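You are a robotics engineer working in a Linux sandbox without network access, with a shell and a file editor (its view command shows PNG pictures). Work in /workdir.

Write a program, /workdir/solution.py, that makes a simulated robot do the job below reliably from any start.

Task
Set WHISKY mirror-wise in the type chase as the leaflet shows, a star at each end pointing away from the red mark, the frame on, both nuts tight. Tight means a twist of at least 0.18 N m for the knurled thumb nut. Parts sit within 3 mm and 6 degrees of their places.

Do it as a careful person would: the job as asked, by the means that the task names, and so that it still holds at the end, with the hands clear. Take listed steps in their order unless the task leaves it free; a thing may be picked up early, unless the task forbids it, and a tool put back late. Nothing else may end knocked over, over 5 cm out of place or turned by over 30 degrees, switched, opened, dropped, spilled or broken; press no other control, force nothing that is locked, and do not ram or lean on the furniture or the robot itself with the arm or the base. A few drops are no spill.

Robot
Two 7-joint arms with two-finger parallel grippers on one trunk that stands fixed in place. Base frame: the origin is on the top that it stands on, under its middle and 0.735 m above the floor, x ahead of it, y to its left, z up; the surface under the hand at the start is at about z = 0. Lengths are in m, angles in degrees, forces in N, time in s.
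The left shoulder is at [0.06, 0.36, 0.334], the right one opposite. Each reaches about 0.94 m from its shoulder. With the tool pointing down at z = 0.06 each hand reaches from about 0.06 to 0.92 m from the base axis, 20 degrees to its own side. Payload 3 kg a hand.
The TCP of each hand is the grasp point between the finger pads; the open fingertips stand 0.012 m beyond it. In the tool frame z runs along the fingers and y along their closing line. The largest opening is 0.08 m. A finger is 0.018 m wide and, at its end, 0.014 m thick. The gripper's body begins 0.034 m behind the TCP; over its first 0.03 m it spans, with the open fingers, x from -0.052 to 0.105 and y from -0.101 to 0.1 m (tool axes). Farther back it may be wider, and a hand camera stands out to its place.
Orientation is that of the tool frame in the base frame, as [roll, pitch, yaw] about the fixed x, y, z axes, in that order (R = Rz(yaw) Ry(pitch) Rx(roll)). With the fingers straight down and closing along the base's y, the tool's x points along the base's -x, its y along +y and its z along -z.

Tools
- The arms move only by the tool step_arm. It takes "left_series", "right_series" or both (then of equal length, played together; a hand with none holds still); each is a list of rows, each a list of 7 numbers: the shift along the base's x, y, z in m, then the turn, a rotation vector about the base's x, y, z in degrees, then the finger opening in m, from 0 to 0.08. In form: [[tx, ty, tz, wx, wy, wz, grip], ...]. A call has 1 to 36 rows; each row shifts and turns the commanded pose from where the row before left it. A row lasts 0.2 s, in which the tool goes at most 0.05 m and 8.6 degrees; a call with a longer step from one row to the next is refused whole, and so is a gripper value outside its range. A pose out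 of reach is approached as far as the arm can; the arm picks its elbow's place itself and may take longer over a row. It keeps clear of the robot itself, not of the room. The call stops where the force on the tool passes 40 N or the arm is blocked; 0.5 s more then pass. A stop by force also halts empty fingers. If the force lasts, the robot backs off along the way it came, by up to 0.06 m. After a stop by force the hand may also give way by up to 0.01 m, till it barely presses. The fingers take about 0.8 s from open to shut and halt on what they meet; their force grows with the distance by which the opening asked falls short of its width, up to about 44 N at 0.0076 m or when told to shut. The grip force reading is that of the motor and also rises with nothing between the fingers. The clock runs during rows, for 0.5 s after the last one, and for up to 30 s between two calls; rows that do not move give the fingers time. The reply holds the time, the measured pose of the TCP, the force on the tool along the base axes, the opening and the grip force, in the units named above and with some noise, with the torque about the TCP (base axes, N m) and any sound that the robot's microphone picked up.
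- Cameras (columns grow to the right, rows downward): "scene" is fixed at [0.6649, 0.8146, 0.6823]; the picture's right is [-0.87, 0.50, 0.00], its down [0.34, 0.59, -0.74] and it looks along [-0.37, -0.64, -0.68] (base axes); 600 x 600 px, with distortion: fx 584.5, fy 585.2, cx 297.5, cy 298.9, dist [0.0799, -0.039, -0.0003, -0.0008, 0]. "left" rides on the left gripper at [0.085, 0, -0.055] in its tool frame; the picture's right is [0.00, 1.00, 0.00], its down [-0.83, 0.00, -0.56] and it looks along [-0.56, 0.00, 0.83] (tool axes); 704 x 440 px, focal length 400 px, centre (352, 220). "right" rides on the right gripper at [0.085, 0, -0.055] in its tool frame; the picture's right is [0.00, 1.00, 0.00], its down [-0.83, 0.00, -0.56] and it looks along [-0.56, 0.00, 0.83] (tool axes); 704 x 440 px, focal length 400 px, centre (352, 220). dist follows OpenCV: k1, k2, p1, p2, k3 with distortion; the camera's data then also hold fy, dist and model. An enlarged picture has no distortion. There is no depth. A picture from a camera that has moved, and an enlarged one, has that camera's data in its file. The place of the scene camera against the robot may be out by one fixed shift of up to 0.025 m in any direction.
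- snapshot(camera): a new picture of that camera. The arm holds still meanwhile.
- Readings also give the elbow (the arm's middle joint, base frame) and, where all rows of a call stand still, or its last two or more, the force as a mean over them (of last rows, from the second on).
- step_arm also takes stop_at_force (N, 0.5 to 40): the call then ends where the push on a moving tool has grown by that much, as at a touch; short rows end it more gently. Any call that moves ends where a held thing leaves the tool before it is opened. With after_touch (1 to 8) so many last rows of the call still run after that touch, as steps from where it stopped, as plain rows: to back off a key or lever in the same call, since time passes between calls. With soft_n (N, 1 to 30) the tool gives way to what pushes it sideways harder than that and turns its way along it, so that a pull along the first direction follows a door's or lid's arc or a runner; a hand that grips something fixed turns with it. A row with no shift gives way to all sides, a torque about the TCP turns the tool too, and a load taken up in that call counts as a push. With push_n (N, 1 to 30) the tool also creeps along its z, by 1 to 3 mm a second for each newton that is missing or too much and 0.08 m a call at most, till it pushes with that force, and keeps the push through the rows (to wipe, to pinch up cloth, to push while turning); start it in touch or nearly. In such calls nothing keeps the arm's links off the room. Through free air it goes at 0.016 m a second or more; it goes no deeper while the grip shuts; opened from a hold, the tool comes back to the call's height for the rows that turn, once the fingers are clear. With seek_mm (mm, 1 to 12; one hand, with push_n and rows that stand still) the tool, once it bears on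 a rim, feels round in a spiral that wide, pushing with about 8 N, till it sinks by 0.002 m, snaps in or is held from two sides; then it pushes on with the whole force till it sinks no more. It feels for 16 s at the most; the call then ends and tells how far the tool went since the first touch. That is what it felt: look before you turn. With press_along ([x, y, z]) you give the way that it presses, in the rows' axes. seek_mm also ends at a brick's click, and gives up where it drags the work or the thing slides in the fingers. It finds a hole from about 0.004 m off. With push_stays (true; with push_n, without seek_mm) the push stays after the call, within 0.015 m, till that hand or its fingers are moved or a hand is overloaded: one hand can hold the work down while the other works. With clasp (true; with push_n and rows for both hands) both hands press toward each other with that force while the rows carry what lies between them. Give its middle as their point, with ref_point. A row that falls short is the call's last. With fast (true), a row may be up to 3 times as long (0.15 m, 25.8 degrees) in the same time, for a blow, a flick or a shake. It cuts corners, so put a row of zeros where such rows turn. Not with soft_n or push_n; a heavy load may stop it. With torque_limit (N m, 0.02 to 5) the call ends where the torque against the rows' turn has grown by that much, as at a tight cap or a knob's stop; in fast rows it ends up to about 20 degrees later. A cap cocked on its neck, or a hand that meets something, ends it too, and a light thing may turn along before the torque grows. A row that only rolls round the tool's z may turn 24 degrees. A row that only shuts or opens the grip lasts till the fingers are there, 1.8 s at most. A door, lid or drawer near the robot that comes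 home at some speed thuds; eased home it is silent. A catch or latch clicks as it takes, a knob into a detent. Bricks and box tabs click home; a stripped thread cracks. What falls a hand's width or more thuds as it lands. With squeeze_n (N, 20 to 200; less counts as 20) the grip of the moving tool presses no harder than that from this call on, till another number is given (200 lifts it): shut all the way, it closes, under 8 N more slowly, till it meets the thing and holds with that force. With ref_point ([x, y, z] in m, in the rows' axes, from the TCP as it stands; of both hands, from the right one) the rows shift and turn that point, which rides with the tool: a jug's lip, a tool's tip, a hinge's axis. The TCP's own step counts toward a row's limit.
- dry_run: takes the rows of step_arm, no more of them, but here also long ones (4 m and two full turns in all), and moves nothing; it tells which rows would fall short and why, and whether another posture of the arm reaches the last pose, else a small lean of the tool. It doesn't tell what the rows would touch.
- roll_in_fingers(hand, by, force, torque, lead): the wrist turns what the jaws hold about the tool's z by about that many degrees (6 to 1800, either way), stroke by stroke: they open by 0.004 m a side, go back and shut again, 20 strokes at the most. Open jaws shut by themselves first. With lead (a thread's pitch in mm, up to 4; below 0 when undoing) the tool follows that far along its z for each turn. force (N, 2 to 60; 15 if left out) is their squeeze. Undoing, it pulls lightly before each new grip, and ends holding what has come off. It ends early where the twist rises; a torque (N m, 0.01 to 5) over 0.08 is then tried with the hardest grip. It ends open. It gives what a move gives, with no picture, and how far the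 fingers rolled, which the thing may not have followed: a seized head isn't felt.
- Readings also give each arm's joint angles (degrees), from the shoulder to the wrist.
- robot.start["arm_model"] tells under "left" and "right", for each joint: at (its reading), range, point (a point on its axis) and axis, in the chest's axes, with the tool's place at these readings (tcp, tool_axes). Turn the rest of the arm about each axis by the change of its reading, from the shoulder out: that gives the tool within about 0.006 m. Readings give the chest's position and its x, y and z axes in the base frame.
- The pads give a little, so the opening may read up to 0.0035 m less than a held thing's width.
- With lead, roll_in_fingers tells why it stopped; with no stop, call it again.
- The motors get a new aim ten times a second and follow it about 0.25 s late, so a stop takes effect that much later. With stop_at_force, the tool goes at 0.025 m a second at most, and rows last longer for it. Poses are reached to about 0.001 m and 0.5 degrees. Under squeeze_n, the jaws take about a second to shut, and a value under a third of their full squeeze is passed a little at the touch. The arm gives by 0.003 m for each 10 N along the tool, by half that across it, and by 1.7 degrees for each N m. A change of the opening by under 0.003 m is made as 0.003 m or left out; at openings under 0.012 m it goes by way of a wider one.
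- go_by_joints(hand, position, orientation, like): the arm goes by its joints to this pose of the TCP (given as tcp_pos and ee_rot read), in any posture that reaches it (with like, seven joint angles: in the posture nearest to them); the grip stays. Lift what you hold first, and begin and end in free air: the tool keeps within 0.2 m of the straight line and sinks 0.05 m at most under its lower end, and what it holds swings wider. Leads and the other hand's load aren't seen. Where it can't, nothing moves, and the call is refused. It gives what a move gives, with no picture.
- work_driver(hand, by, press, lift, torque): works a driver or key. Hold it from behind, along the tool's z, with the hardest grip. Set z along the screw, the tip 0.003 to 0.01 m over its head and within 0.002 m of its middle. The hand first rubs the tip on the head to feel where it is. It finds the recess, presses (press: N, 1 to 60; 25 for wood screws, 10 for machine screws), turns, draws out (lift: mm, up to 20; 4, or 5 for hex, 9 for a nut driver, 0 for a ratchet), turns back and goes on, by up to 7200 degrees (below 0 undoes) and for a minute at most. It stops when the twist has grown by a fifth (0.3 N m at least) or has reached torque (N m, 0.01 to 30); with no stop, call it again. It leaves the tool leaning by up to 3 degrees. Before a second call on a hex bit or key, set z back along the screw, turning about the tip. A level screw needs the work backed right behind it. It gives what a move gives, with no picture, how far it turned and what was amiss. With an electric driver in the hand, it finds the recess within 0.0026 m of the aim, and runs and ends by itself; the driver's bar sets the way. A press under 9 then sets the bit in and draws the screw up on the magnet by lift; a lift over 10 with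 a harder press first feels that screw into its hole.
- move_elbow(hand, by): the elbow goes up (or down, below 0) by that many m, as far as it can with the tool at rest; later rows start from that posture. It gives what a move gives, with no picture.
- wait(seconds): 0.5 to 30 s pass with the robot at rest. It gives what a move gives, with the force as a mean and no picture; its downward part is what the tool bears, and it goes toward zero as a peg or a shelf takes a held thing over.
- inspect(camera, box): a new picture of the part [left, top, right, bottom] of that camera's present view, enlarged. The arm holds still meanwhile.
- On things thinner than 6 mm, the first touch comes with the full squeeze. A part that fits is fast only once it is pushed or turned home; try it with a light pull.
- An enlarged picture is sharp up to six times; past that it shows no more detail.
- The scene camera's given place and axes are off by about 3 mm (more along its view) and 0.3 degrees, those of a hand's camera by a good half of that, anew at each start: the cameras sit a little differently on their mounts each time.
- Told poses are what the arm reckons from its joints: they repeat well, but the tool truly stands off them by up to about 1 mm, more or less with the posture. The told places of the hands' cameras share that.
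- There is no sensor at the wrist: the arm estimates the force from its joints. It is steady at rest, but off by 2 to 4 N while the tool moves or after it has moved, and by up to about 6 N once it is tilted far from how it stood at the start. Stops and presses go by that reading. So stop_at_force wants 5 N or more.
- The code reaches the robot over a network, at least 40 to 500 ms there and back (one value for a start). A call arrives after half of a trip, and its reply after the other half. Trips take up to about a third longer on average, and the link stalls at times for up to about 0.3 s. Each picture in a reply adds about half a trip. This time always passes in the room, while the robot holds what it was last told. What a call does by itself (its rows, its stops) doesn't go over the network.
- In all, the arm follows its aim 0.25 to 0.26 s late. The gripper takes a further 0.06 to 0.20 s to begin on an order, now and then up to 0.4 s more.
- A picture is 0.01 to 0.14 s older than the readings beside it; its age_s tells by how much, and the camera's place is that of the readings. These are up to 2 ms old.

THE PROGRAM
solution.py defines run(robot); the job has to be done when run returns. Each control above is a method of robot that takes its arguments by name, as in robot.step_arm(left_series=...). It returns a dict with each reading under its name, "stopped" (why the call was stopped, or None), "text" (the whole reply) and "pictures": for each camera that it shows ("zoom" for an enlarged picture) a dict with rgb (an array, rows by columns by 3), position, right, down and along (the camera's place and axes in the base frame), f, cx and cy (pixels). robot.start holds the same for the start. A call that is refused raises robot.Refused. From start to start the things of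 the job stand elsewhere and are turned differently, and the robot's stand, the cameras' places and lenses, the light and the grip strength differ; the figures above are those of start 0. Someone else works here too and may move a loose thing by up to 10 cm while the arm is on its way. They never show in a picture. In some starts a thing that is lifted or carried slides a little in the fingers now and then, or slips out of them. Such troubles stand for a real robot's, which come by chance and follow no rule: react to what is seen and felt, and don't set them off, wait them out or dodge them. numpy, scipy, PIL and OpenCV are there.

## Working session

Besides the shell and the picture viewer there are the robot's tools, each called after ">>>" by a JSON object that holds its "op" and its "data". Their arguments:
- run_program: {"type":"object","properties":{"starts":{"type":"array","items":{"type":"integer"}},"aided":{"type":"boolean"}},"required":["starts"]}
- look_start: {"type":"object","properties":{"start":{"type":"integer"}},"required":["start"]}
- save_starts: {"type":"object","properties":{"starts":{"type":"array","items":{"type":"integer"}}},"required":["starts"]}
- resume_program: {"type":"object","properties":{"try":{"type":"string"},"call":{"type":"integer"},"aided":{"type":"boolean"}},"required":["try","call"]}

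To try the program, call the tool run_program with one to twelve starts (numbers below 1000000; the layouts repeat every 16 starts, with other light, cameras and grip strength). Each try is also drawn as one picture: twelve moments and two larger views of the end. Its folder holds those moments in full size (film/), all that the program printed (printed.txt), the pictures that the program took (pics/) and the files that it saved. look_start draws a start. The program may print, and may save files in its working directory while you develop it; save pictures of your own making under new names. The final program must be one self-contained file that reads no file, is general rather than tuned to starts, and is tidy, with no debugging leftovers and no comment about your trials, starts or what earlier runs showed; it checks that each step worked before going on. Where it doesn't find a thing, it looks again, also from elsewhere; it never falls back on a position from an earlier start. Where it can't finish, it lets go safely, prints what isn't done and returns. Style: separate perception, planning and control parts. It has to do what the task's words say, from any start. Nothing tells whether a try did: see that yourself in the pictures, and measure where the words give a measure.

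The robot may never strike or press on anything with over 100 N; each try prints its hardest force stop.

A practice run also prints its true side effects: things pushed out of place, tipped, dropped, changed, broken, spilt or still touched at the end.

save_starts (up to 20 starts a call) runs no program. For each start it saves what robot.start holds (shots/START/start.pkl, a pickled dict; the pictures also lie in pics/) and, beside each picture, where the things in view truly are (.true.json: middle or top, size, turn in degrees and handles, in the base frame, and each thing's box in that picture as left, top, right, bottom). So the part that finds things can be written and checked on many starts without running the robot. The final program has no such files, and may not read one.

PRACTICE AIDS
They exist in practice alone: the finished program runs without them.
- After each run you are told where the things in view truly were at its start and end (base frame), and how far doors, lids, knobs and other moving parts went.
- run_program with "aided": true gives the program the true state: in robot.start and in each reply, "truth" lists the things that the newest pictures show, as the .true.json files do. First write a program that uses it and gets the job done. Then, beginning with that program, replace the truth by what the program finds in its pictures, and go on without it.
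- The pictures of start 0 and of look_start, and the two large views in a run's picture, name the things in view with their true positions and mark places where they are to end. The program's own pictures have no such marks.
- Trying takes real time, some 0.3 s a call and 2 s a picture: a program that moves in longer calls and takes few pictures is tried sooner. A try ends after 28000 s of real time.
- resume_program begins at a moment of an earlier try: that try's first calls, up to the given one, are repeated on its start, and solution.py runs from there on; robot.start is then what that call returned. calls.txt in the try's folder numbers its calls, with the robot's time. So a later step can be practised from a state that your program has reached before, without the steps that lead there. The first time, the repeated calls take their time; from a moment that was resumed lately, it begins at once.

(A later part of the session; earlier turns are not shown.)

```bash
cd /workdir; sed -n 140,485p src/b_perception.py
```

```text
def nut_edges():
    knurl = circle(0, NUT_RADIUS, NUT_COLLAR[1], count=32)
    knurl[:, 6:9] = knurl[:, :3] * (1, 1, 0)
    return np.vstack([circle(0, NUT_FACE, NUT_HEIGHT, count=48),
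                      circle(0, NUT_BORE, NUT_HEIGHT, count=24), knurl])


def collar_edges():
    """The ring that a nut shows when it lies upside down."""
    return circle(0, NUT_COLLAR[0], NUT_HEIGHT, count=32)


def leaflet_edges():
    half, lean = LEAFLET_WIDTH / 2, pose_of(roll=-LEAFLET_LEAN)
    corners = transform(lean, [(-half, 0, 200), (-half, 0, 3), (half, 0, 3), (half, 0, 200)])
    return np.vstack([edge(a, b, spacing=8) for a, b in zip(corners, corners[1:])])


def face_edges(box):
    """The outlines of a box's six faces."""
    rows = []
    for axis, side in product(range(3), (0, 1)):
        ends = np.array([box.low, box.high])
        corners = [ends[np.roll((side, a, b), axis), range(3)]
                   for a, b in ((0, 0), (1, 0), (1, 1), (0, 1))]
        facing = np.eye(3)[axis] * (2 * side - 1)
        rows += [edge(corners[i - 1], corners[i], facing, spacing=5) for i in range(4)]
    return np.vstack(rows)


@lru_cache(maxsize=None)
def edges_all_round(kind):
    """The wire model of a part that may lie in any way."""
    if kind == "frame":
        return frame_edges()[::2]
    if kind == "nut":
        under = np.vstack([circle(0, NUT_BORE, 0, count=10), circle(0, NUT_COLLAR[0], 0),
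                           circle(0, NUT_RADIUS, NUT_COLLAR[1], count=24)])
        under[:, 8] = -1
        rims = np.vstack([circle(0, NUT_RADIUS, z, count=24) for z in (NUT_COLLAR[1], NUT_HEIGHT)]
                         + [circle(0, NUT_COLLAR[0], 0)])
        rims[:, 6:9] = rims[:, :3] * (1, 1, 0) / np.linalg.norm(rims[:, :2], axis=1, keepdims=True)
        return np.vstack([circle(0, NUT_FACE, NUT_HEIGHT, count=24),
                          circle(0, NUT_BORE, NUT_HEIGHT, count=10), under, rims])
    origin, width = np.eye(4), TYPE_WIDTH[kind]
    body = face_edges(block(origin, width, BODY_DEPTH, BODY_TOP, FOOT_TOP))
    foot = face_edges(block(origin, width, FOOT_DEPTH, FOOT_TOP))
    outline = [(*corner, GLYPH_TOP) for corner in GLYPHS[kind]]
    glyph = [edge(a, b, spacing=5) for a, b in zip(outline, outline[1:] + outline[:1])
             if np.linalg.norm(np.subtract(a, b)) > 4]
    return np.vstack([body[body[:, 8] >= 0], foot[foot[:, 8] <= 0], *glyph])


@lru_cache(maxsize=None)
def edges_of(kind):
    makers = {"chase": chase_edges, "frame": frame_edges, "nut": nut_edges,
              "collar": collar_edges, "leaflet": leaflet_edges}
    return makers[kind]() if kind in makers else type_edges(kind)


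def model_of(part):
    """The wire model of a part with its members."""
    rows = [edges_all_round(part.kind) if tilt_of(part.pose) > 45 else edges_of(part.kind)]
    for member in part.members:
        own, turn = edges_of(member.kind), member.pose[:3, :3].T
        rows.append(np.hstack([transform(member.pose, own[:, :3]), own[:, 3:6] @ turn,
                               own[:, 6:9] @ turn, own[:, 9:]]))
    return np.vstack(rows)


# ---- Fitting a wire model to the edges in pictures

def edge_profiles(view, part, spread, boxes, steps):
    """Edge strength across each visible point of the model, and how the pose moves it."""
    rows = model_of(part)
    turn = part.pose[:3, :3]
    points, way = transform(part.pose, rows[:, :3]), rows[:, 3:6] @ turn.T
    faces_eye = np.sum((rows[:, 6:9] @ turn.T) * (view.pose[:3, 3] - points), axis=1) > 0
    own = [] if part.kind in ("nut", "collar", "leaflet") else boxes_of(part)
    own += [box for member in members_of(part) for box in boxes_of(member)]
    seen = faces_eye & view.shows(points, [*own, *boxes], border=4)
    if not seen.any():
        return None
    rows, points, way = rows[seen], points[seen], way[seen]
    pixels, depth = view.project(points)
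    tangent = view.project(points + 0.1 * way)[0] - pixels
    tangent /= np.linalg.norm(tangent, axis=1, keepdims=True) + 1e-9
    normal = np.column_stack([tangent[:, 1], -tangent[:, 0]])
    per_mm = view.focal / depth
    slopes = np.column_stack([
        np.sum((view.project(transform(part.pose @ pose_of(*nudge), rows[:, :3]))[0] - pixels)
               * normal, axis=1) / per_mm / 0.01 for nudge in 0.01 * np.eye(6)])
    reach = np.max(np.linalg.norm(slopes * spread, axis=1)) + 1.0
    offsets = np.linspace(-reach, reach, steps)
    across = pixels[:, None] + (offsets * per_mm[:, None])[..., None] * normal[:, None]
    change = sum(view.sample(across + k * tangent[:, None] + 0.7 * normal[:, None])
                 - view.sample(across + k * tangent[:, None] - 0.7 * normal[:, None])
                 for k in (-2, -1, 0, 1, 2)) / 7
    strength = np.linalg.norm(change, axis=2) / np.sqrt(3)
    strength[change.sum(axis=2) * rows[:, 9:] < 0] = 0
    left, mid, right = strength[:, :-2], strength[:, 1:-1], strength[:, 2:]
    weight = np.where((mid > left) & (mid >= right), mid ** 2 / (mid ** 2 + 3.0 ** 2), 0)
    bend = np.minimum(left - 2 * mid + right, -1e-6)
    place = offsets[1:-1] + np.clip((left - right) / (2 * bend), -1, 1) * (offsets[1] - offsets[0])
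    best = np.argsort(-weight, axis=1)[:, :12]
    return dict(local=rows[:, :3], pixels=pixels, normal=normal, per_mm=per_mm, slopes=slopes,
                place=np.take_along_axis(place, best, 1), weight=np.take_along_axis(weight, best, 1))


def agreement(found, moves, blur):
    """For each move of the pose and each point: how well an edge lies at the moved point."""
    miss = (moves @ found["slopes"].T)[..., None] - found["place"]
    return found["weight"] * np.exp(-0.5 * (miss / blur) ** 2)


def best_move(found, spread, blur):
    """Search the whole spread for the move that lays most points on edges."""
    random = np.random.default_rng(0)
    reach = np.abs(found["place"]).max()
    offsets = np.linspace(-reach, reach, 161)
    width = max(blur, reach / 5)
    moves = np.vstack([np.zeros(6), random.uniform(-1, 1, (1500, 6)) * spread])
    scale = np.sqrt(np.mean(found["slopes"] ** 2, axis=0)) + 1e-9
    rows = np.arange(len(found["slopes"]))
    for _ in range(5):
        miss = offsets[:, None, None] - found["place"]
        table = (found["weight"] * np.exp(-0.5 * (miss / width) ** 2)).max(axis=2)
        index = np.rint((moves @ found["slopes"].T + reach) / (offsets[1] - offsets[0]))
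        score = table[np.clip(index, 0, 160).astype(int), rows].sum(axis=1)
        leaders = moves[np.argsort(-score)[:40]]
        scatter = random.normal(size=(1000, 6)) * np.minimum(width / scale, spread)
        scatter *= random.random((1000, 6)) < 0.5
        moves = np.vstack([leaders, np.clip(np.repeat(leaders, 25, 0) + scatter, -spread, spread)])
        width = max(blur, width * 0.6)
    return moves[0]


def fit_edges(views, part, spread, boxes=(), blur=0.25):
    """Move a part, by up to spread along and about its own axes, onto its edges in the views."""
    spread = np.asarray(spread, float)
    pose, support, matches = part.pose, np.zeros(6), []
    for coarse in (True, False):
        each = [(view, edge_profiles(view, replace(part, pose=pose), spread * coarse, boxes,
                                     160 if coarse else 40)) for view in views]
        each = [(view, one) for view, one in each if one]
        if not each:
            return Fit(pose, np.zeros(6), [])
        found = {key: np.concatenate([one[key] for _, one in each]) for key in each[0][1]}
        slopes, rows = found["slopes"], np.arange(len(found["slopes"]))
        move = best_move(found, spread, blur) if coarse else np.zeros(6)
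        stiffness = np.diag((blur / np.maximum(spread, 1e-6)) ** 2)
        for width in blur * np.array([2, 1.5, 1, 1, 1]):
            fits = agreement(found, move, width)
            weight, place = fits.max(axis=1), found["place"][rows, fits.argmax(axis=1)]
            move = np.linalg.solve(slopes.T * weight @ slopes + stiffness, slopes.T @ (weight * place))
        pose = pose @ pose_of(*move)
        support = weight @ slopes ** 2 / (np.sum(slopes ** 2, axis=0) + 1.0)
        targets = found["pixels"] + (place * found["per_mm"])[:, None] * found["normal"]
        ends = np.cumsum([len(one["local"]) for _, one in each])[:-1]
        pieces = [np.split(column, ends) for column in (
            found["local"], targets, found["normal"] / found["per_mm"][:, None], weight)]
        matches = list(zip([view for view, _ in each], *pieces))
    return Fit(pose, support, matches)


def adjust_mount(fits, pose, mount):
    """The camera's mount and the part's pose that explain fits made from several sides."""
    values = np.zeros(9)

    def misses(values):
        rows = [values[3:] * (0.3, 0.3, 0.3, 2.5, 2.5, 2.5)]
        for view, local, targets, normal, weight in (m for fit in fits for m in fit.matches):
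            view.mount = mount @ pose_of(*values[3:])
            placed = transform(pose @ pose_of(*values[:2], yaw=values[2]), local)
            rows.append(np.sqrt(weight) * np.sum((view.project(placed)[0] - targets) * normal, 1))
        return np.concatenate(rows)

    for _ in range(3):
        now = misses(values)
        slopes = np.column_stack([(misses(values + 0.01 * e) - now) / 0.01 for e in np.eye(9)])
        values -= np.linalg.lstsq(slopes, now, rcond=None)[0]
    return mount @ pose_of(*values[3:]), pose @ pose_of(*values[:2], yaw=values[2])


def calibrate(views, chase):
    """The camera's mount and the chase's pose from looks at it, or None if it is not there."""
    mount, pose, hidden = views[0].mount, chase.pose, all_boxes(members_of(chase))
    for spread in ((10, 10, 8, 0.5, 0.5, 1.5), (4, 4, 3, 0.5, 0.5, 0.5)):
        for view in views:
            view.mount = mount
        fits = [fit_edges([view], Part("chase", pose), spread, hidden) for view in views]
        if min(fit.support[1] for fit in fits) < 0.3:
            return None
        mount, pose = adjust_mount(fits, pose, mount)
    return mount, pose


# ---- Finding things in pictures from above

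def peaks_of(image, radius, least, most=60):
    """Rows and columns of an image's local maxima, highest first."""
    top = cv2.dilate(image, np.ones((2 * radius + 1,) * 2, np.uint8))
    rows, columns = np.nonzero((image == top) & (image > least))
    order = np.argsort(-image[rows, columns])[:most]
    return list(zip(rows[order], columns[order]))


def filled(outline, yaw, half, step):
    """A turned outline, drawn smoothly on a square grid."""
    size, fine = 2 * half + 1, 8
    points = transform(pose_of(yaw=yaw), [(x, y, 0) for x, y in outline])[:, :2]
    canvas = np.zeros((size * fine, size * fine), np.uint8)
    cv2.fillPoly(canvas, [np.rint(((points / step + half + 0.5) * fine - 0.5) * 16).astype(np.int32)],
                 255, shift=4)
    return cv2.resize(canvas, (size, size), interpolation=cv2.INTER_AREA).astype(np.float32) / 255


def oblong(length, width, x=0.0, y=0.0):
    return [(x + sx * length / 2, y + sy * width / 2)
            for sx, sy in ((-1, -1), (1, -1), (1, 1), (-1, 1))]


@lru_cache(maxsize=None)
def glyph_bank():
    """Each glyph on its black top at every turn, on a 1 mm grid, ready for correlation."""
    labels, patterns, masks = [], [], []
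    for kind, outline in GLYPHS.items():
        for yaw in range(0, PERIOD.get(kind, 360), 6):
            mask = filled(oblong(TYPE_WIDTH[kind] - 1.5, BODY_DEPTH - 1), yaw, 17, 1.0).ravel()
            pattern = cv2.GaussianBlur(filled(outline, yaw, 17, 1.0), (0, 0), 0.7).ravel()
            pattern = pattern - pattern @ mask / mask.sum()
            labels.append((kind, yaw))
            patterns.append(pattern * mask / np.sqrt(pattern ** 2 @ mask))
            masks.append(mask)
    return labels, np.array(patterns), np.array(masks)


def read_glyph(view, x, y, base=0.0, reach=5):
    """The type that best explains the picture round a place; it stands at the height base."""
    grid = grid_on(pose_of(x, y, base + GLYPH_TOP - 0.7), 17 + reach, 17 + reach, 1.0)
    colours, valid = view.rectify(grid)
    grey = np.sqrt(colours[..., :2].mean(axis=2))
    patches = np.lib.stride_tricks.sliding_window_view(grey - grey.mean(), (35, 35)).reshape(-1, 35 * 35)
    labels, patterns, masks = glyph_bank()
    spread = patches ** 2 @ masks.T - (patches @ masks.T) ** 2 / masks.sum(axis=1)
    scores = patches @ patterns.T / np.sqrt(spread + 0.05 * masks.sum(axis=1))
    place, best = np.unravel_index(scores.argmax(), scores.shape)
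    row, column = divmod(place, 2 * reach + 1)
    whole = valid[row + 9:row + 26, column + 9:column + 26].all()
    kind, yaw = labels[best]
    return Part(kind, pose_of(x + column - reach, y + row - reach, base, yaw=yaw),
                float(scores[place, best]) * whole)


def ground_of(view, z, step):
    """A grid at the height z that covers the near part of what a view shows."""
    size = np.array(view.image.shape[1::-1])
    rays = (np.array([(0, 0), (1, 0), (0, 1), (1, 1)]) * size - view.centre) / view.focal
    rays = np.column_stack([rays, np.ones(4)]) @ view.pose[:3, :3].T
    eye = view.pose[:3, 3]
    drop = eye[2] - z
    reach = rays[:, :2] * drop / np.maximum(-rays[:, 2:], np.linalg.norm(rays[:, :2], axis=1)[:, None] / 1.6)
    low, high = reach.min(axis=0), reach.max(axis=0)
    return grid_on(pose_of(*(eye[:2] + (low + high) / 2), z), *((high - low) / 2 + 2 * step), step)


def disc(radius, inner=-1.0):
    span = np.arange(-int(radius), int(radius) + 1)
    distance = np.hypot(*np.meshgrid(span, span))
    shape = ((distance <= radius) & (distance > inner)).astype(np.float32)
    return shape / shape.sum()


def mean_over(image, kernel):
    return cv2.filter2D(image, -1, kernel, borderType=cv2.BORDER_REPLICATE)


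def find_types(view, base=0.0):
    """The upright types in a view."""
    grid = ground_of(view, base + GLYPH_TOP - 0.7, 1.0)
    colours, valid = view.rectify(grid)
    level = np.log(colours[..., :2].mean(axis=2) + 8)
    detail = np.abs(level - cv2.GaussianBlur(level, (0, 0), 2.0))
    busy = mean_over(np.minimum(detail, 0.3), disc(8)) * valid
    found = [read_glyph(view, *grid[spot][:2], base) for spot in peaks_of(busy, 5, 0.05)]
    fits = [(part, fit_edges([view], part, (1.5, 1.5, 0, 0, 0, 5), blur=0.35))
            for part in distinct(found) if part.score > 0.72]
    return [Part(part.kind, fit.pose, part.score + fit.support[:2].mean())
            for part, fit in fits if fit.support[:2].min() > 0.38]


def tints(colours):
    """How much bluer and how much redder than the wooden top each colour is."""
    red, green, blue = np.moveaxis(np.log(colours + 4), -1, 0)
    return blue - red, red - green


def find_nuts(view, base=0.0):
    """The nuts in a view: even grey discs with a dark bore and an edge all round."""
    grid = ground_of(view, base + NUT_HEIGHT, 1.0)
    colours, valid = view.rectify(grid)
    level = np.log(colours.mean(axis=2) + 8)
    ring = disc(10.5, 5.0)
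    face = mean_over(level, ring)
    rough = np.sqrt(np.maximum(mean_over(level ** 2, ring) - face ** 2, 0))
    bore = face - mean_over(level, disc(2.0))
    grey = (mean_over(tints(colours)[0], ring) > -0.55) & (bore > 0.6) & (rough < 0.25)
    score = bore / (rough + 0.08) * grey * (mean_over(valid.astype(np.float32), disc(12)) > 0.97)
    found = []
    for spot in peaks_of(score.astype(np.float32), 8, 2.0, 8):
        guess = Part("nut", pose_of(*grid[spot][:2], base))
        fit = fit_edges([view], guess, (1.5, 1.5, 0, 0, 0, 0), blur=0.6)
        found.append(Part("nut", fit.pose, float(fit.support[:2].min())))
    return distinct([part for part in found if part.score > 0.5])


def is_upside_down(views, part):
    """Whether what was taken for an upright nut shows its collar."""
    return part.kind == "nut" and fit_edges(
        views, Part("collar", part.pose), (1, 1, 0, 0, 0, 0), blur=0.5).support[:2].mean() > 0.28


def distinct(parts, gap=12.0):
    """Of the parts found at one place, the best."""
    kept = []
    for part in sorted(parts, key=lambda part: -part.score):
        if all(apart(part.pose, other.pose) > gap for other in kept):
            kept.append(part)
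    return kept


def top_view(views, z, step, boxes=()):
    """The views joined on a level grid; each cell comes from the steepest view of it."""
    corners = np.vstack([ground_of(view, z, 50).reshape(-1, 3) for view in views])
    low, high = corners.min(axis=0), corners.max(axis=0)
    grid = grid_on(pose_of(*(low + high) / 2), *((high - low) / 2)[:2], step)
    joined, nearest = np.zeros(grid.shape, np.float32), np.full(grid.shape[:2], np.inf)
    for view in views:
        colours, valid = view.rectify(grid, boxes)
        slant = np.linalg.norm(grid[..., :2] - view.pose[:2, 3], axis=-1) / view.pose[2, 3]
        better = valid & (slant < nearest)
        joined[better], nearest[better] = colours[better], slant[better]
    return grid, joined, np.isfinite(nearest)
```

```bash
cd /workdir; cat src/e_job.py
```

```text
# ======================================================================================
# The job
# ======================================================================================

# Where a hand waits: its bearing and distance from the shoulder, and its height.
PARKING = {"left": (50.0, 420.0, 450.0), "right": (25.0, 330.0, 480.0)}

# Places for a hand's camera, high over the top: the hand, x, y, heading and pitch. The first
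# four are always visited, the others while something is missing.
SURVEY = [("left", 380, 270, -45, 0), ("left", 260, 150, -45, CAMERA_DOWN),
          ("left", 380, 270, -45, CAMERA_DOWN), ("left", 500, 390, -45, CAMERA_DOWN),
          ("left", 370, 540, 20, CAMERA_DOWN), ("right", 250, -60, 55, CAMERA_DOWN),
          ("right", 290, 200, 70, CAMERA_DOWN), ("left", 580, 500, 15, CAMERA_DOWN),
          ("left", 200, 640, 60, CAMERA_DOWN)]
TRIES = 7
NUT_OPENING = 2 * NUT_RADIUS + 7
TIGHT, FIRM = 0.2, 0.35    # N m: the twist that a nut must bear, and the one that it is then given
JAMMED = 0.5               # N m, as the arm reads it while it turns


class Job:
    def __init__(self, robot):
        readings = dict(robot.start)
        self.hands = {side: Hand(robot, side, readings) for side in ("left", "right")}
        self.arms = {side: hand.arm for side, hand in self.hands.items()}
        self.scene = Scene([arm.shoulder for arm in self.arms.values()])
        self.hand = self.hands["right"]    # the hand at work
        self.doubts, self.Refused = [], robot.Refused

    def missing(self):
        """The parts that are not yet in the chase, each at its place there."""
        return plan_members()[len(self.scene.chase.members) if self.scene.chase else 0:]

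    # ---- Getting about

    def travel(self, goal, then=()):
        """Go to a pose by a free way, from which the arm can also go on to some further poses."""
        hand = self.hand
        routes = plan_routes(hand.arm, self.scene, hand.pose, hand.read("joint angles")[6], goal,
                             max(hand.width, hand.opening), hand.held)
        for legs in routes:
            if hand.can_follow([pose for leg in legs for pose in leg[1:]] + list(then)):
                return hand.go_by(legs)
        raise NoWay(f"the {hand.side} hand has no free way")

    def park(self):
        bearing, radius, height = PARKING[self.hand.side]
        spot = pose_of(*self.hand.arm.shoulder[:2], height, yaw=bearing) @ pose_of(x=radius)
        self.travel(tool_pose(spot[:3, 3], bearing))

    def use(self, side):
        """Make room for one hand by parking the other."""
        if self.hand.side != side:
            self.park()
            self.hand = self.hands[side]
        return self.hand

    # ---- Looking

    def survey(self):
        """Look over the top till all that is still needed has been found."""
        scene, views, found = self.scene, [], []
        for place in SURVEY:
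            with suppress(NoWay):
                side, x, y, heading, pitch = place
                hand = self.use(side)
                hand.opening = 80.0
                self.travel(camera_over(x, y, 450, heading, pitch))
                views.append(hand.look_sharply() if pitch else hand.look())
                found += find_types(views[-1]) + find_nuts(views[-1]) if pitch else []
            if len(views) == 4:
                scene.loose = []
            if len(views) == 4 or len(views) > 4 and not (scene.chase and scene.leaflet):
                self.locate_fixtures(views)
            if len(views) >= 4 and scene.chase and scene.leaflet:
                self.take_stock(views, found, 0.7 if place == SURVEY[-1] else 0.8)
                if not self.lost():
                    break
        if len(views) < 4:
            raise Setback("the top could not be looked over")
        if not (scene.chase and scene.leaflet):
            raise Setback("the chase or the leaflet was not found")
        scene.standing += [part.pose[:2, 3] for part in scene.loose if not part.fallen]

    def lost(self):
        """The kinds of the parts that are still needed and are not known to lie anywhere."""
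        return (Counter(part.kind for part in self.missing())
                - Counter(part.kind for part in self.scene.loose))

    def locate_fixtures(self, views):
        """Find the leaflet and the chase. The next part may have dropped into its place there."""
        scene = self.scene
        members = scene.chase.members if scene.chase else ()
        chase = confirm(views, scene.chase, (6, 6, 0, 0, 0, 2.5)) if members else None
        chase = chase or find_chase(views)
        scene.leaflet = scene.leaflet or find_leaflet(views)
        if chase:
            scene.chase = chase = replace(chase, members=members)
            for part in self.missing()[:1]:
                part = find_in_place(views, Part(part.kind, chase.pose @ part.pose), scene.boxes())
                if part:
                    chase.members += (Part(part.kind, inverse(chase.pose) @ part.pose),)

    def take_stock(self, views, found, least):
        """Note where the loose parts are. A fallen one needs some least score to be believed."""
        scene = self.scene
        sharp = [view for view in views[1:] if view.calibrated]
        scene.loose = [part for part in scene.loose if part.kind == "frame"]
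        scene.loose += [part for part in distinct(scene.strangers(found))
                        if not is_upside_down(views, part)]
        frame = find_frame(views, scene.leaflet) if self.lost()["frame"] else None
        if frame:
            scene.rest = scene.rest or Part("rest", at_height(frame.pose, 0))
            scene.loose.append(find_fallen_frame(sharp, scene.parts(), frame) if sharp else frame)
        wanted = self.lost() - Counter(["frame"])
        if sharp and wanted:
            scene.loose += find_fallen(sharp, scene.parts(), wanted, least)

    def calibrate(self, side):
        """Find how the camera sits on a hand, from looks at the chase as the wrist turns."""
        hand, chase, views = self.use(side), self.scene.chase, []
        for tool in plan_looks(hand.arm, chase.pose):
            self.travel(tool)
            views.append(hand.look())
        found = calibrate(views, chase)
        if found is None:
            raise Setback("the chase is not where it was")
        hand.mount, chase.pose = found
        hand.calibrated = True

    def measure_chase(self, view, with_members=False):
        """The chase's pose as the arm reckons it in its present posture."""
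        chase, hidden = self.scene.chase, boxes_of(self.hand.load()) if self.hand.held else []
        if not with_members:
            chase, hidden = Part("chase", chase.pose), hidden + all_boxes(members_of(chase))
        fit = fit_edges([view], chase, (4, 4, 1.5, 0, 0, 1.5), hidden)
        if fit.support[1] < 0.3:
            raise Setback("the chase is not where it was")
        self.scene.chase.pose = at_height(fit.pose, 0)
        return fit.pose

    def measure_load(self, view):
        """Find how the held part sits in the fingers; it may slide and turn between the pads."""
        hand, held = self.hand, self.hand.held
        spread = np.array((4, 1.5, 2, 0.5, 3, 1) if held.kind == "frame" else (4, 1.5, 4, 0, 4, 0))
        if abs(held.pose[1, 1]) < 0.7:
            spread = spread[[1, 0, 2, 4, 3, 5]]
        for scale in (1.0, 2.5):
            fit = fit_edges([view], hand.load(), scale * spread)
            if min(fit.support[:2]) > 0.3:
                held.pose = inverse(hand.pose) @ fit.pose
                return
        raise Setback(f"the {held.kind} has moved in the fingers")

    def measure_member(self, views, chase, member, spread=(3, 2, 0, 0, 0, 3), least=0.3):
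        """Correct a part's pose in the chase; the answer is whether it was seen there."""
        others = [other for other in self.scene.chase.members if other is not member]
        hidden = all_boxes([Part("chase", chase), *members_of(Part("chase", chase, members=others))])
        fit = fit_edges(views, Part(member.kind, chase @ member.pose), spread, hidden)
        if fit.support[1] > least:
            member.pose = inverse(chase) @ fit.pose
        return fit.support[1] > least

    def check_way_down(self, view, tool, opening):
        """Make sure that nothing has been put where the hand is about to go."""
        strangers = self.scene.strangers(find_types(view) + find_nuts(view))
        if gap_between(transform(tool, hand_points(round(opening))), all_boxes(strangers)) < 2:
            raise Setback("something has been moved into the hand's way")

    # ---- Taking parts

    def take(self, part, grasp):
        hand, grip = self.use(grasp.side), grasp.grip
        if not hand.calibrated:
            self.calibrate(grasp.side)
        hand.opening = grip.opening
        tool = grasp.pose @ grip.aim
        self.travel(at_height(tool, HOVER), then=[tool])
        view = hand.look()
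        pose = (measure_fallen(view, part, self.scene.boxes(but=[part])) if part.fallen
                else measure_upright(view, Part(part.kind, grasp.pose)))
        if pose is None:
            raise Setback(f"the {part.kind} is not where it was")
        part.pose, tool = pose, pose @ grip.aim
        self.check_way_down(view, tool, hand.opening)
        hand.follow([[hand.pose, at_height(tool, max(70, tool[2, 3] + 25))]])
        if not hand.feel_to(tool, 5.0, 10.0):
            hand.settle(tool, 0.4, 0.6, 2)
        elif not part.fallen or hand.pose[2, 3] > tool[2, 3] + 4:
            raise Setback(f"the fingers met something beside the {part.kind}")
        hand.shut()
        if not (hand.width > 5 if part.fallen else -3.0 < hand.width - grip.width < 1.5):
            hand.open(grip.opening)
            raise Setback(f"the fingers did not get the {part.kind}")
        hand.held = Part(part.kind, inverse(grip.hold), fallen=part.fallen)
        hand.held_width = min(hand.width, grip.width)
        self.scene.loose.remove(part)
        hand.lift()

    def carry_to_free_spot(self, place):
        """Bring the load over a spot where it can be left; the answer is the tool's pose there."""
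        hand = self.hand
        for tool in plan_set_downs(self.arms, self.scene, hand.side, hand.held, place):
            with suppress(NoWay):
                self.travel(at_height(tool, HOVER), then=[tool])
                return tool
        raise Stuck(f"there is no room to set the {hand.held.kind} down")

    def set_down(self, place=None):
        """Leave the load on a free spot, from which it can be taken straight to its place."""
        hand, held = self.hand, self.hand.held
        for _ in range(3):
            hand.lift()
            with suppress(Setback):
                self.measure_load(hand.look())
            tool = self.carry_to_free_spot(place)
            force = 8.0 + abs(pitch_of(tool)) / 12    # a tipped hand reads its force less well
            if not (hand.feel_to(raised(tool, 12), 5.0, force)
                    and hand.feel_to(raised(tool, 12), 2.0, force + 4)):
                break
            self.scene.loose.append(Part("obstacle", pose_of(*tool[:2, 3])))
        hand.feel_to(raised(tool, -1.0), 2.0, force)
        if held.fallen:
            self.scene.tried.append(tool)
        else:
            self.scene.loose.append(standing(held, hand.pose))
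        hand.open(hand.width + 16)
        hand.lift()

    def take_any(self, kind, place):
        """Take a part of some kind, or else one that is in its way.

        The answer is whether it can go to the place as it is held.
        """
        for part, grasp in plan_pick(self.arms, self.scene, kind, place):
            with suppress(NoWay):
                self.take(part, grasp)
                return grasp.direct
        raise Setback(f"no {kind} was found that a hand can take")

    def fetch(self, kind, place):
        """Get a part into a hand, and bring it over its place in the chase."""
        for _ in range(5):
            if self.take_any(kind, place):
                tool = self.scene.chase.pose @ place @ inverse(self.hand.held.pose)
                with suppress(NoWay):
                    self.travel(at_height(tool, HOVER), then=[tool])
                    return self.hand
            held = self.hand.held
            self.set_down(place if held.kind == kind else None)
            if held.fallen:
                self.survey()
        raise Setback(f"the {kind} could not be taken squarely")

    def aim(self, place):
        """Look at the load and at the chase; the answer is the tool's pose that seats the load."""
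        view, held = self.hand.look(), self.hand.held
        self.measure_load(view)
        if not is_well_held(held.kind, inverse(held.pose)):
            raise Setback(f"the {held.kind} has slid in the fingers")
        chase = self.measure_chase(view, with_members=held.kind == "frame")
        return chase @ place @ inverse(held.pose)

    def shifted(self, tool, x=0.0, y=0.0, z=0.0):
        """A pose moved along the chase's axes."""
        return pose_of(*self.scene.chase.pose[:3, :3] @ (x, y, z)) @ tool

    def let_go(self, place):
        """Release the load, and check from above that it sits in its place."""
        hand, member = self.hand, Part(self.hand.held.kind, place)
        hand.open(hand.width + 14)
        hand.lift()
        view = hand.look()
        if not self.measure_member([view], self.measure_chase(view), member, (6, 2, 0, 0, 0, 3)):
            raise Setback(f"the {member.kind} does not sit in its place")
        self.scene.chase.members += (member,)

    # ---- The steps

    def set_type(self, kind, place):
        """Lower a type beside its neighbour, and slide it up against it."""
        index = len(self.scene.chase.members)
        hand, rim = self.fetch(kind, place), CHASE[2] - POCKET_FLOOR + 2.5
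        gap = 0.6 if index == len(LINE) - 1 else 2.0
        slack = 0.0
        if index:
            slack = max(slack, (slot_of(index - 1) - self.scene.chase.members[-1].pose)[0, 3])
        if hand.feel_to(self.shifted(self.aim(place), x=-4.0 - slack, z=rim), 5.0):
            raise Setback(f"the {kind} met something over the chase")
        for number in range(4):
            tool = self.aim(place)
            if number or slack > gap:
                hand.feel_to(self.shifted(tool, x=0.7, z=rim), 0.6)    # this closes up the line
            hand.feel_to(self.shifted(tool, x=-gap, z=rim), 1.0)
            hand.settle(self.shifted(tool, x=-gap, z=rim), 0.4)
            hand.feel_to(self.shifted(tool, x=-gap, z=1.5), 1.5)
            if number and hand.pose[2, 3] > tool[2, 3] + 5:
                hand.seek(2.0)
            if hand.pose[2, 3] < tool[2, 3] + 5:
                return self.seat_type(place, tool, gap)
            hand.lift(tool[2, 3] + rim + 1)
        raise Setback(f"the {kind} does not go into the pocket")

    def seat_type(self, place, tool, gap):
        """Square a type up in the pocket, slide it to its place, and let it go."""
        hand = self.hand
        height = hand.pose[2, 3] - tool[2, 3]
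        height = 1.5 if abs(height - 1.5) < 0.4 else height + 1.0    # clear of the floor
        hand.settle(self.shifted(tool, x=-gap, z=height), 0.25, rounds=6)
        hand.feel_to(self.shifted(tool, x=1.0 if gap > 1 else -gap, z=height - 0.8), 0.6)
        self.let_go(place)

    def check_line(self):
        """Measure the types, which the frame has to pass."""
        hand, chase = self.hand, self.scene.chase
        hand.opening = 80.0
        views = [tool_pose(chase.pose[:3, 3], yaw_of(chase.pose) + turn) for turn in (0, 180)]
        self.travel(at_height(max(views, key=hand.arm.room) @ pose_of(x=FRAME_GRIP_X), HOVER + 10))
        view = hand.look()
        pose = self.measure_chase(view)
        for member in chase.members:
            self.measure_member([view], pose, member)

    def set_frame(self, place):
        self.check_line()
        hand, over = self.fetch("frame", place), POCKET_FLOOR + GLYPH_TOP - FRAME_SEAT
        if hand.feel_to(raised(self.aim(place), over + 3), 5.0):
            raise Setback("the frame met something over the chase")
        for along in (0, 0, -0.5, 0.5, -1, 1):
            tool = self.shifted(self.aim(place), x=along)
            hand.settle(raised(tool, over), 0.2, 0.15, 8)
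            if not hand.feel_to(raised(tool, 3), 1.5):
                hand.feel_to(raised(tool, -0.5), 0.6)
            if hand.pose[2, 3] < tool[2, 3] + 1.5:
                return self.let_go(place)
            hand.feel_to(raised(tool, over + 1), 3.0, 20.0)
        raise Setback("the frame does not go over the types")

    def put_on_nut(self, place):
        """Lower a nut over a stud till it bears on the thread, and give it a first turn."""
        hand, over = self.fetch("nut", place), STUD_TOP - NUT_SEAT
        if hand.feel_to(raised(self.aim(place), over + 16), 5.0):
            raise Setback("the nut met something over the chase")
        for _ in range(3):
            tool = self.aim(place)
            chase = tool @ hand.held.pose @ inverse(place)
            hand.feel_to(raised(tool, over + 1.5), 4.0)
            hand.settle(raised(tool, over + 1.5), 0.3, 1.0, 3)
            hand.feel_to(raised(tool, 3), 1.0, 6.0)
            if hand.pose[2, 3] > tool[2, 3] + over - 4.5:
                hand.seek(3.0)
            self.measure_load(hand.look())
            nut = Part("nut", inverse(chase) @ hand.load().pose)
            if apart(nut.pose, place) < 6 and nut.pose[2, 3] < STUD_TOP - 4:
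                hand.twist(STROKE / 2, 8.0, JAMMED, sink=0.5)
                hand.open(NUT_OPENING)
                nut.pose = at_height(place, nut.pose[2, 3])
                self.face_nut(nut)
                self.scene.chase.members += (nut,)
                return
            hand.lift(tool[2, 3] + over + 16)
        raise Setback("the nut does not go over the stud")

    def face_nut(self, nut):
        """Set the open fingers round a nut on its stud; the answer is its height over its seat."""
        hand, chase = self.hand, self.scene.chase
        heading = min((yaw_of(chase.pose) + turn for turn in (0, 180)),
                      key=lambda heading: abs(wrap(heading - heading_of(hand.pose))))
        hand.follow([[hand.pose, tool_pose(hand.pose[:3, 3], heading)]])
        view = hand.look()
        if not self.measure_member([view], self.measure_chase(view), nut, (0.5, 0.5, 3, 1, 1, 0)):
            raise Setback("the nut is not on its stud")
        nut.pose = pose_of(np.sign(nut.pose[0, 3]) * STUD_X, 0, nut.pose[2, 3])
        hand.feel_to(tool_pose((chase.pose @ nut.pose)[:3, 3] + (0, 0, NUT_GRIP), heading), 1.0)
        return nut.pose[2, 3] - NUT_SEAT

    def run_nut_down(self, nut):
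        """Turn a nut with a light grip till it is near its seat, pressing on it if it idles."""
        hand, height, idle, sink = self.hand, self.face_nut(nut), 0, 1.0
        start = heading_of(hand.pose) + STROKE / 2
        while height > 1.3 and idle < 3:
            count = int(np.clip(round((height - 0.9) / NUT_PITCH * 360 / STROKE), 2, 5))
            for stroke in range(count):
                hand.regrip(start, NUT_OPENING, rise=sink * (stroke > 0))
                if hand.twist(STROKE, 8.0 if sink else 16.0, JAMMED, sink):
                    break
            hand.open(NUT_OPENING)
            before, height = height, self.face_nut(nut)
            idle = idle + 1 if before - height < 0.08 * count else 0
            sink = 1.0 * (idle > 0)
        if height > 2.0:
            raise Setback("the nut does not run down its stud")

    def tighten_nut(self):
        """Run the newest nut down, and tighten it with the hardest grip."""
        nut, chase = self.scene.chase.members[-1], self.scene.chase
        if apart(self.hand.pose, chase.pose @ nut.pose) > 5:
            side, tool = plan_nut_grip(self.arms, chase.pose @ nut.pose)
            self.use(side).opening = NUT_OPENING
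            self.travel(at_height(tool, HOVER), then=[tool])
        self.run_nut_down(nut)
        hand = self.hand
        start = tool_pose(hand.pose[:3, 3], heading_of(hand.pose) + STROKE / 2 - 2)

        def stroke(torque):
            hand.follow([[hand.pose, start]])
            return hand.tighten(STROKE - 5, torque)

        tight = any(stroke(TIGHT) for _ in range(14))
        tight = stroke(FIRM) or stroke(FIRM) or tight
        if not tight or self.face_nut(nut) > 1.5:
            self.doubts.append("a nut may not be tight")
        hand.lift()

    def fit(self, count):
        """Bring the next part to its place, unless the chase already holds so many."""
        if len(self.scene.chase.members) >= count:
            return
        part = self.missing()[0]
        if part.kind == "frame":
            self.set_frame(part.pose)
        elif part.kind == "nut":
            self.put_on_nut(part.pose)
        else:
            self.set_type(part.kind, part.pose)

    # ---- The whole

    def recover(self):
        """After a setback: free the hand, and see anew where everything is."""
        if self.hand.held:
            self.set_down()
        self.hand.open(max(self.hand.opening, self.hand.width + 8))
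        self.hand.lift()
        self.survey()

    def attempt(self, step, *arguments):
        for number in range(TRIES):
            try:
                if number:
                    self.recover()
                return step(*arguments)
            except (Setback, self.Refused) as setback:
                print(f"Setback: {setback}.")
        raise Stuck("too many setbacks")

    def leave(self):
        """Let go of any load where it can stand, and take the hand away."""
        with suppress(Setback, Stuck, self.Refused):
            if self.hand.held:
                self.set_down()
        with suppress(Setback, self.Refused):
            self.hand.lift()
            self.park()

    def do(self):
        steps = [("finding the parts", self.survey), ("checking the camera", self.calibrate, "left")]
        for count, part in enumerate(plan_members(), 1):
            steps += [(f"fitting part {count} ({part.kind})", self.fit, count)]
            steps += [(f"tightening part {count}", self.tighten_nut)] * (part.kind == "nut")
        try:
            while steps:
                self.attempt(*steps[0][1:])
                steps.pop(0)
        except Stuck as reason:
            self.doubts.append(f"{reason}; not done: {', '.join(step[0] for step in steps)}")
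        self.leave()
        print(f"Unfinished: {'; '.join(self.doubts)}." if self.doubts else
              "Done: the line is set, the frame is on and both nuts are tight.")


def run(robot):
    Job(robot).do()
```

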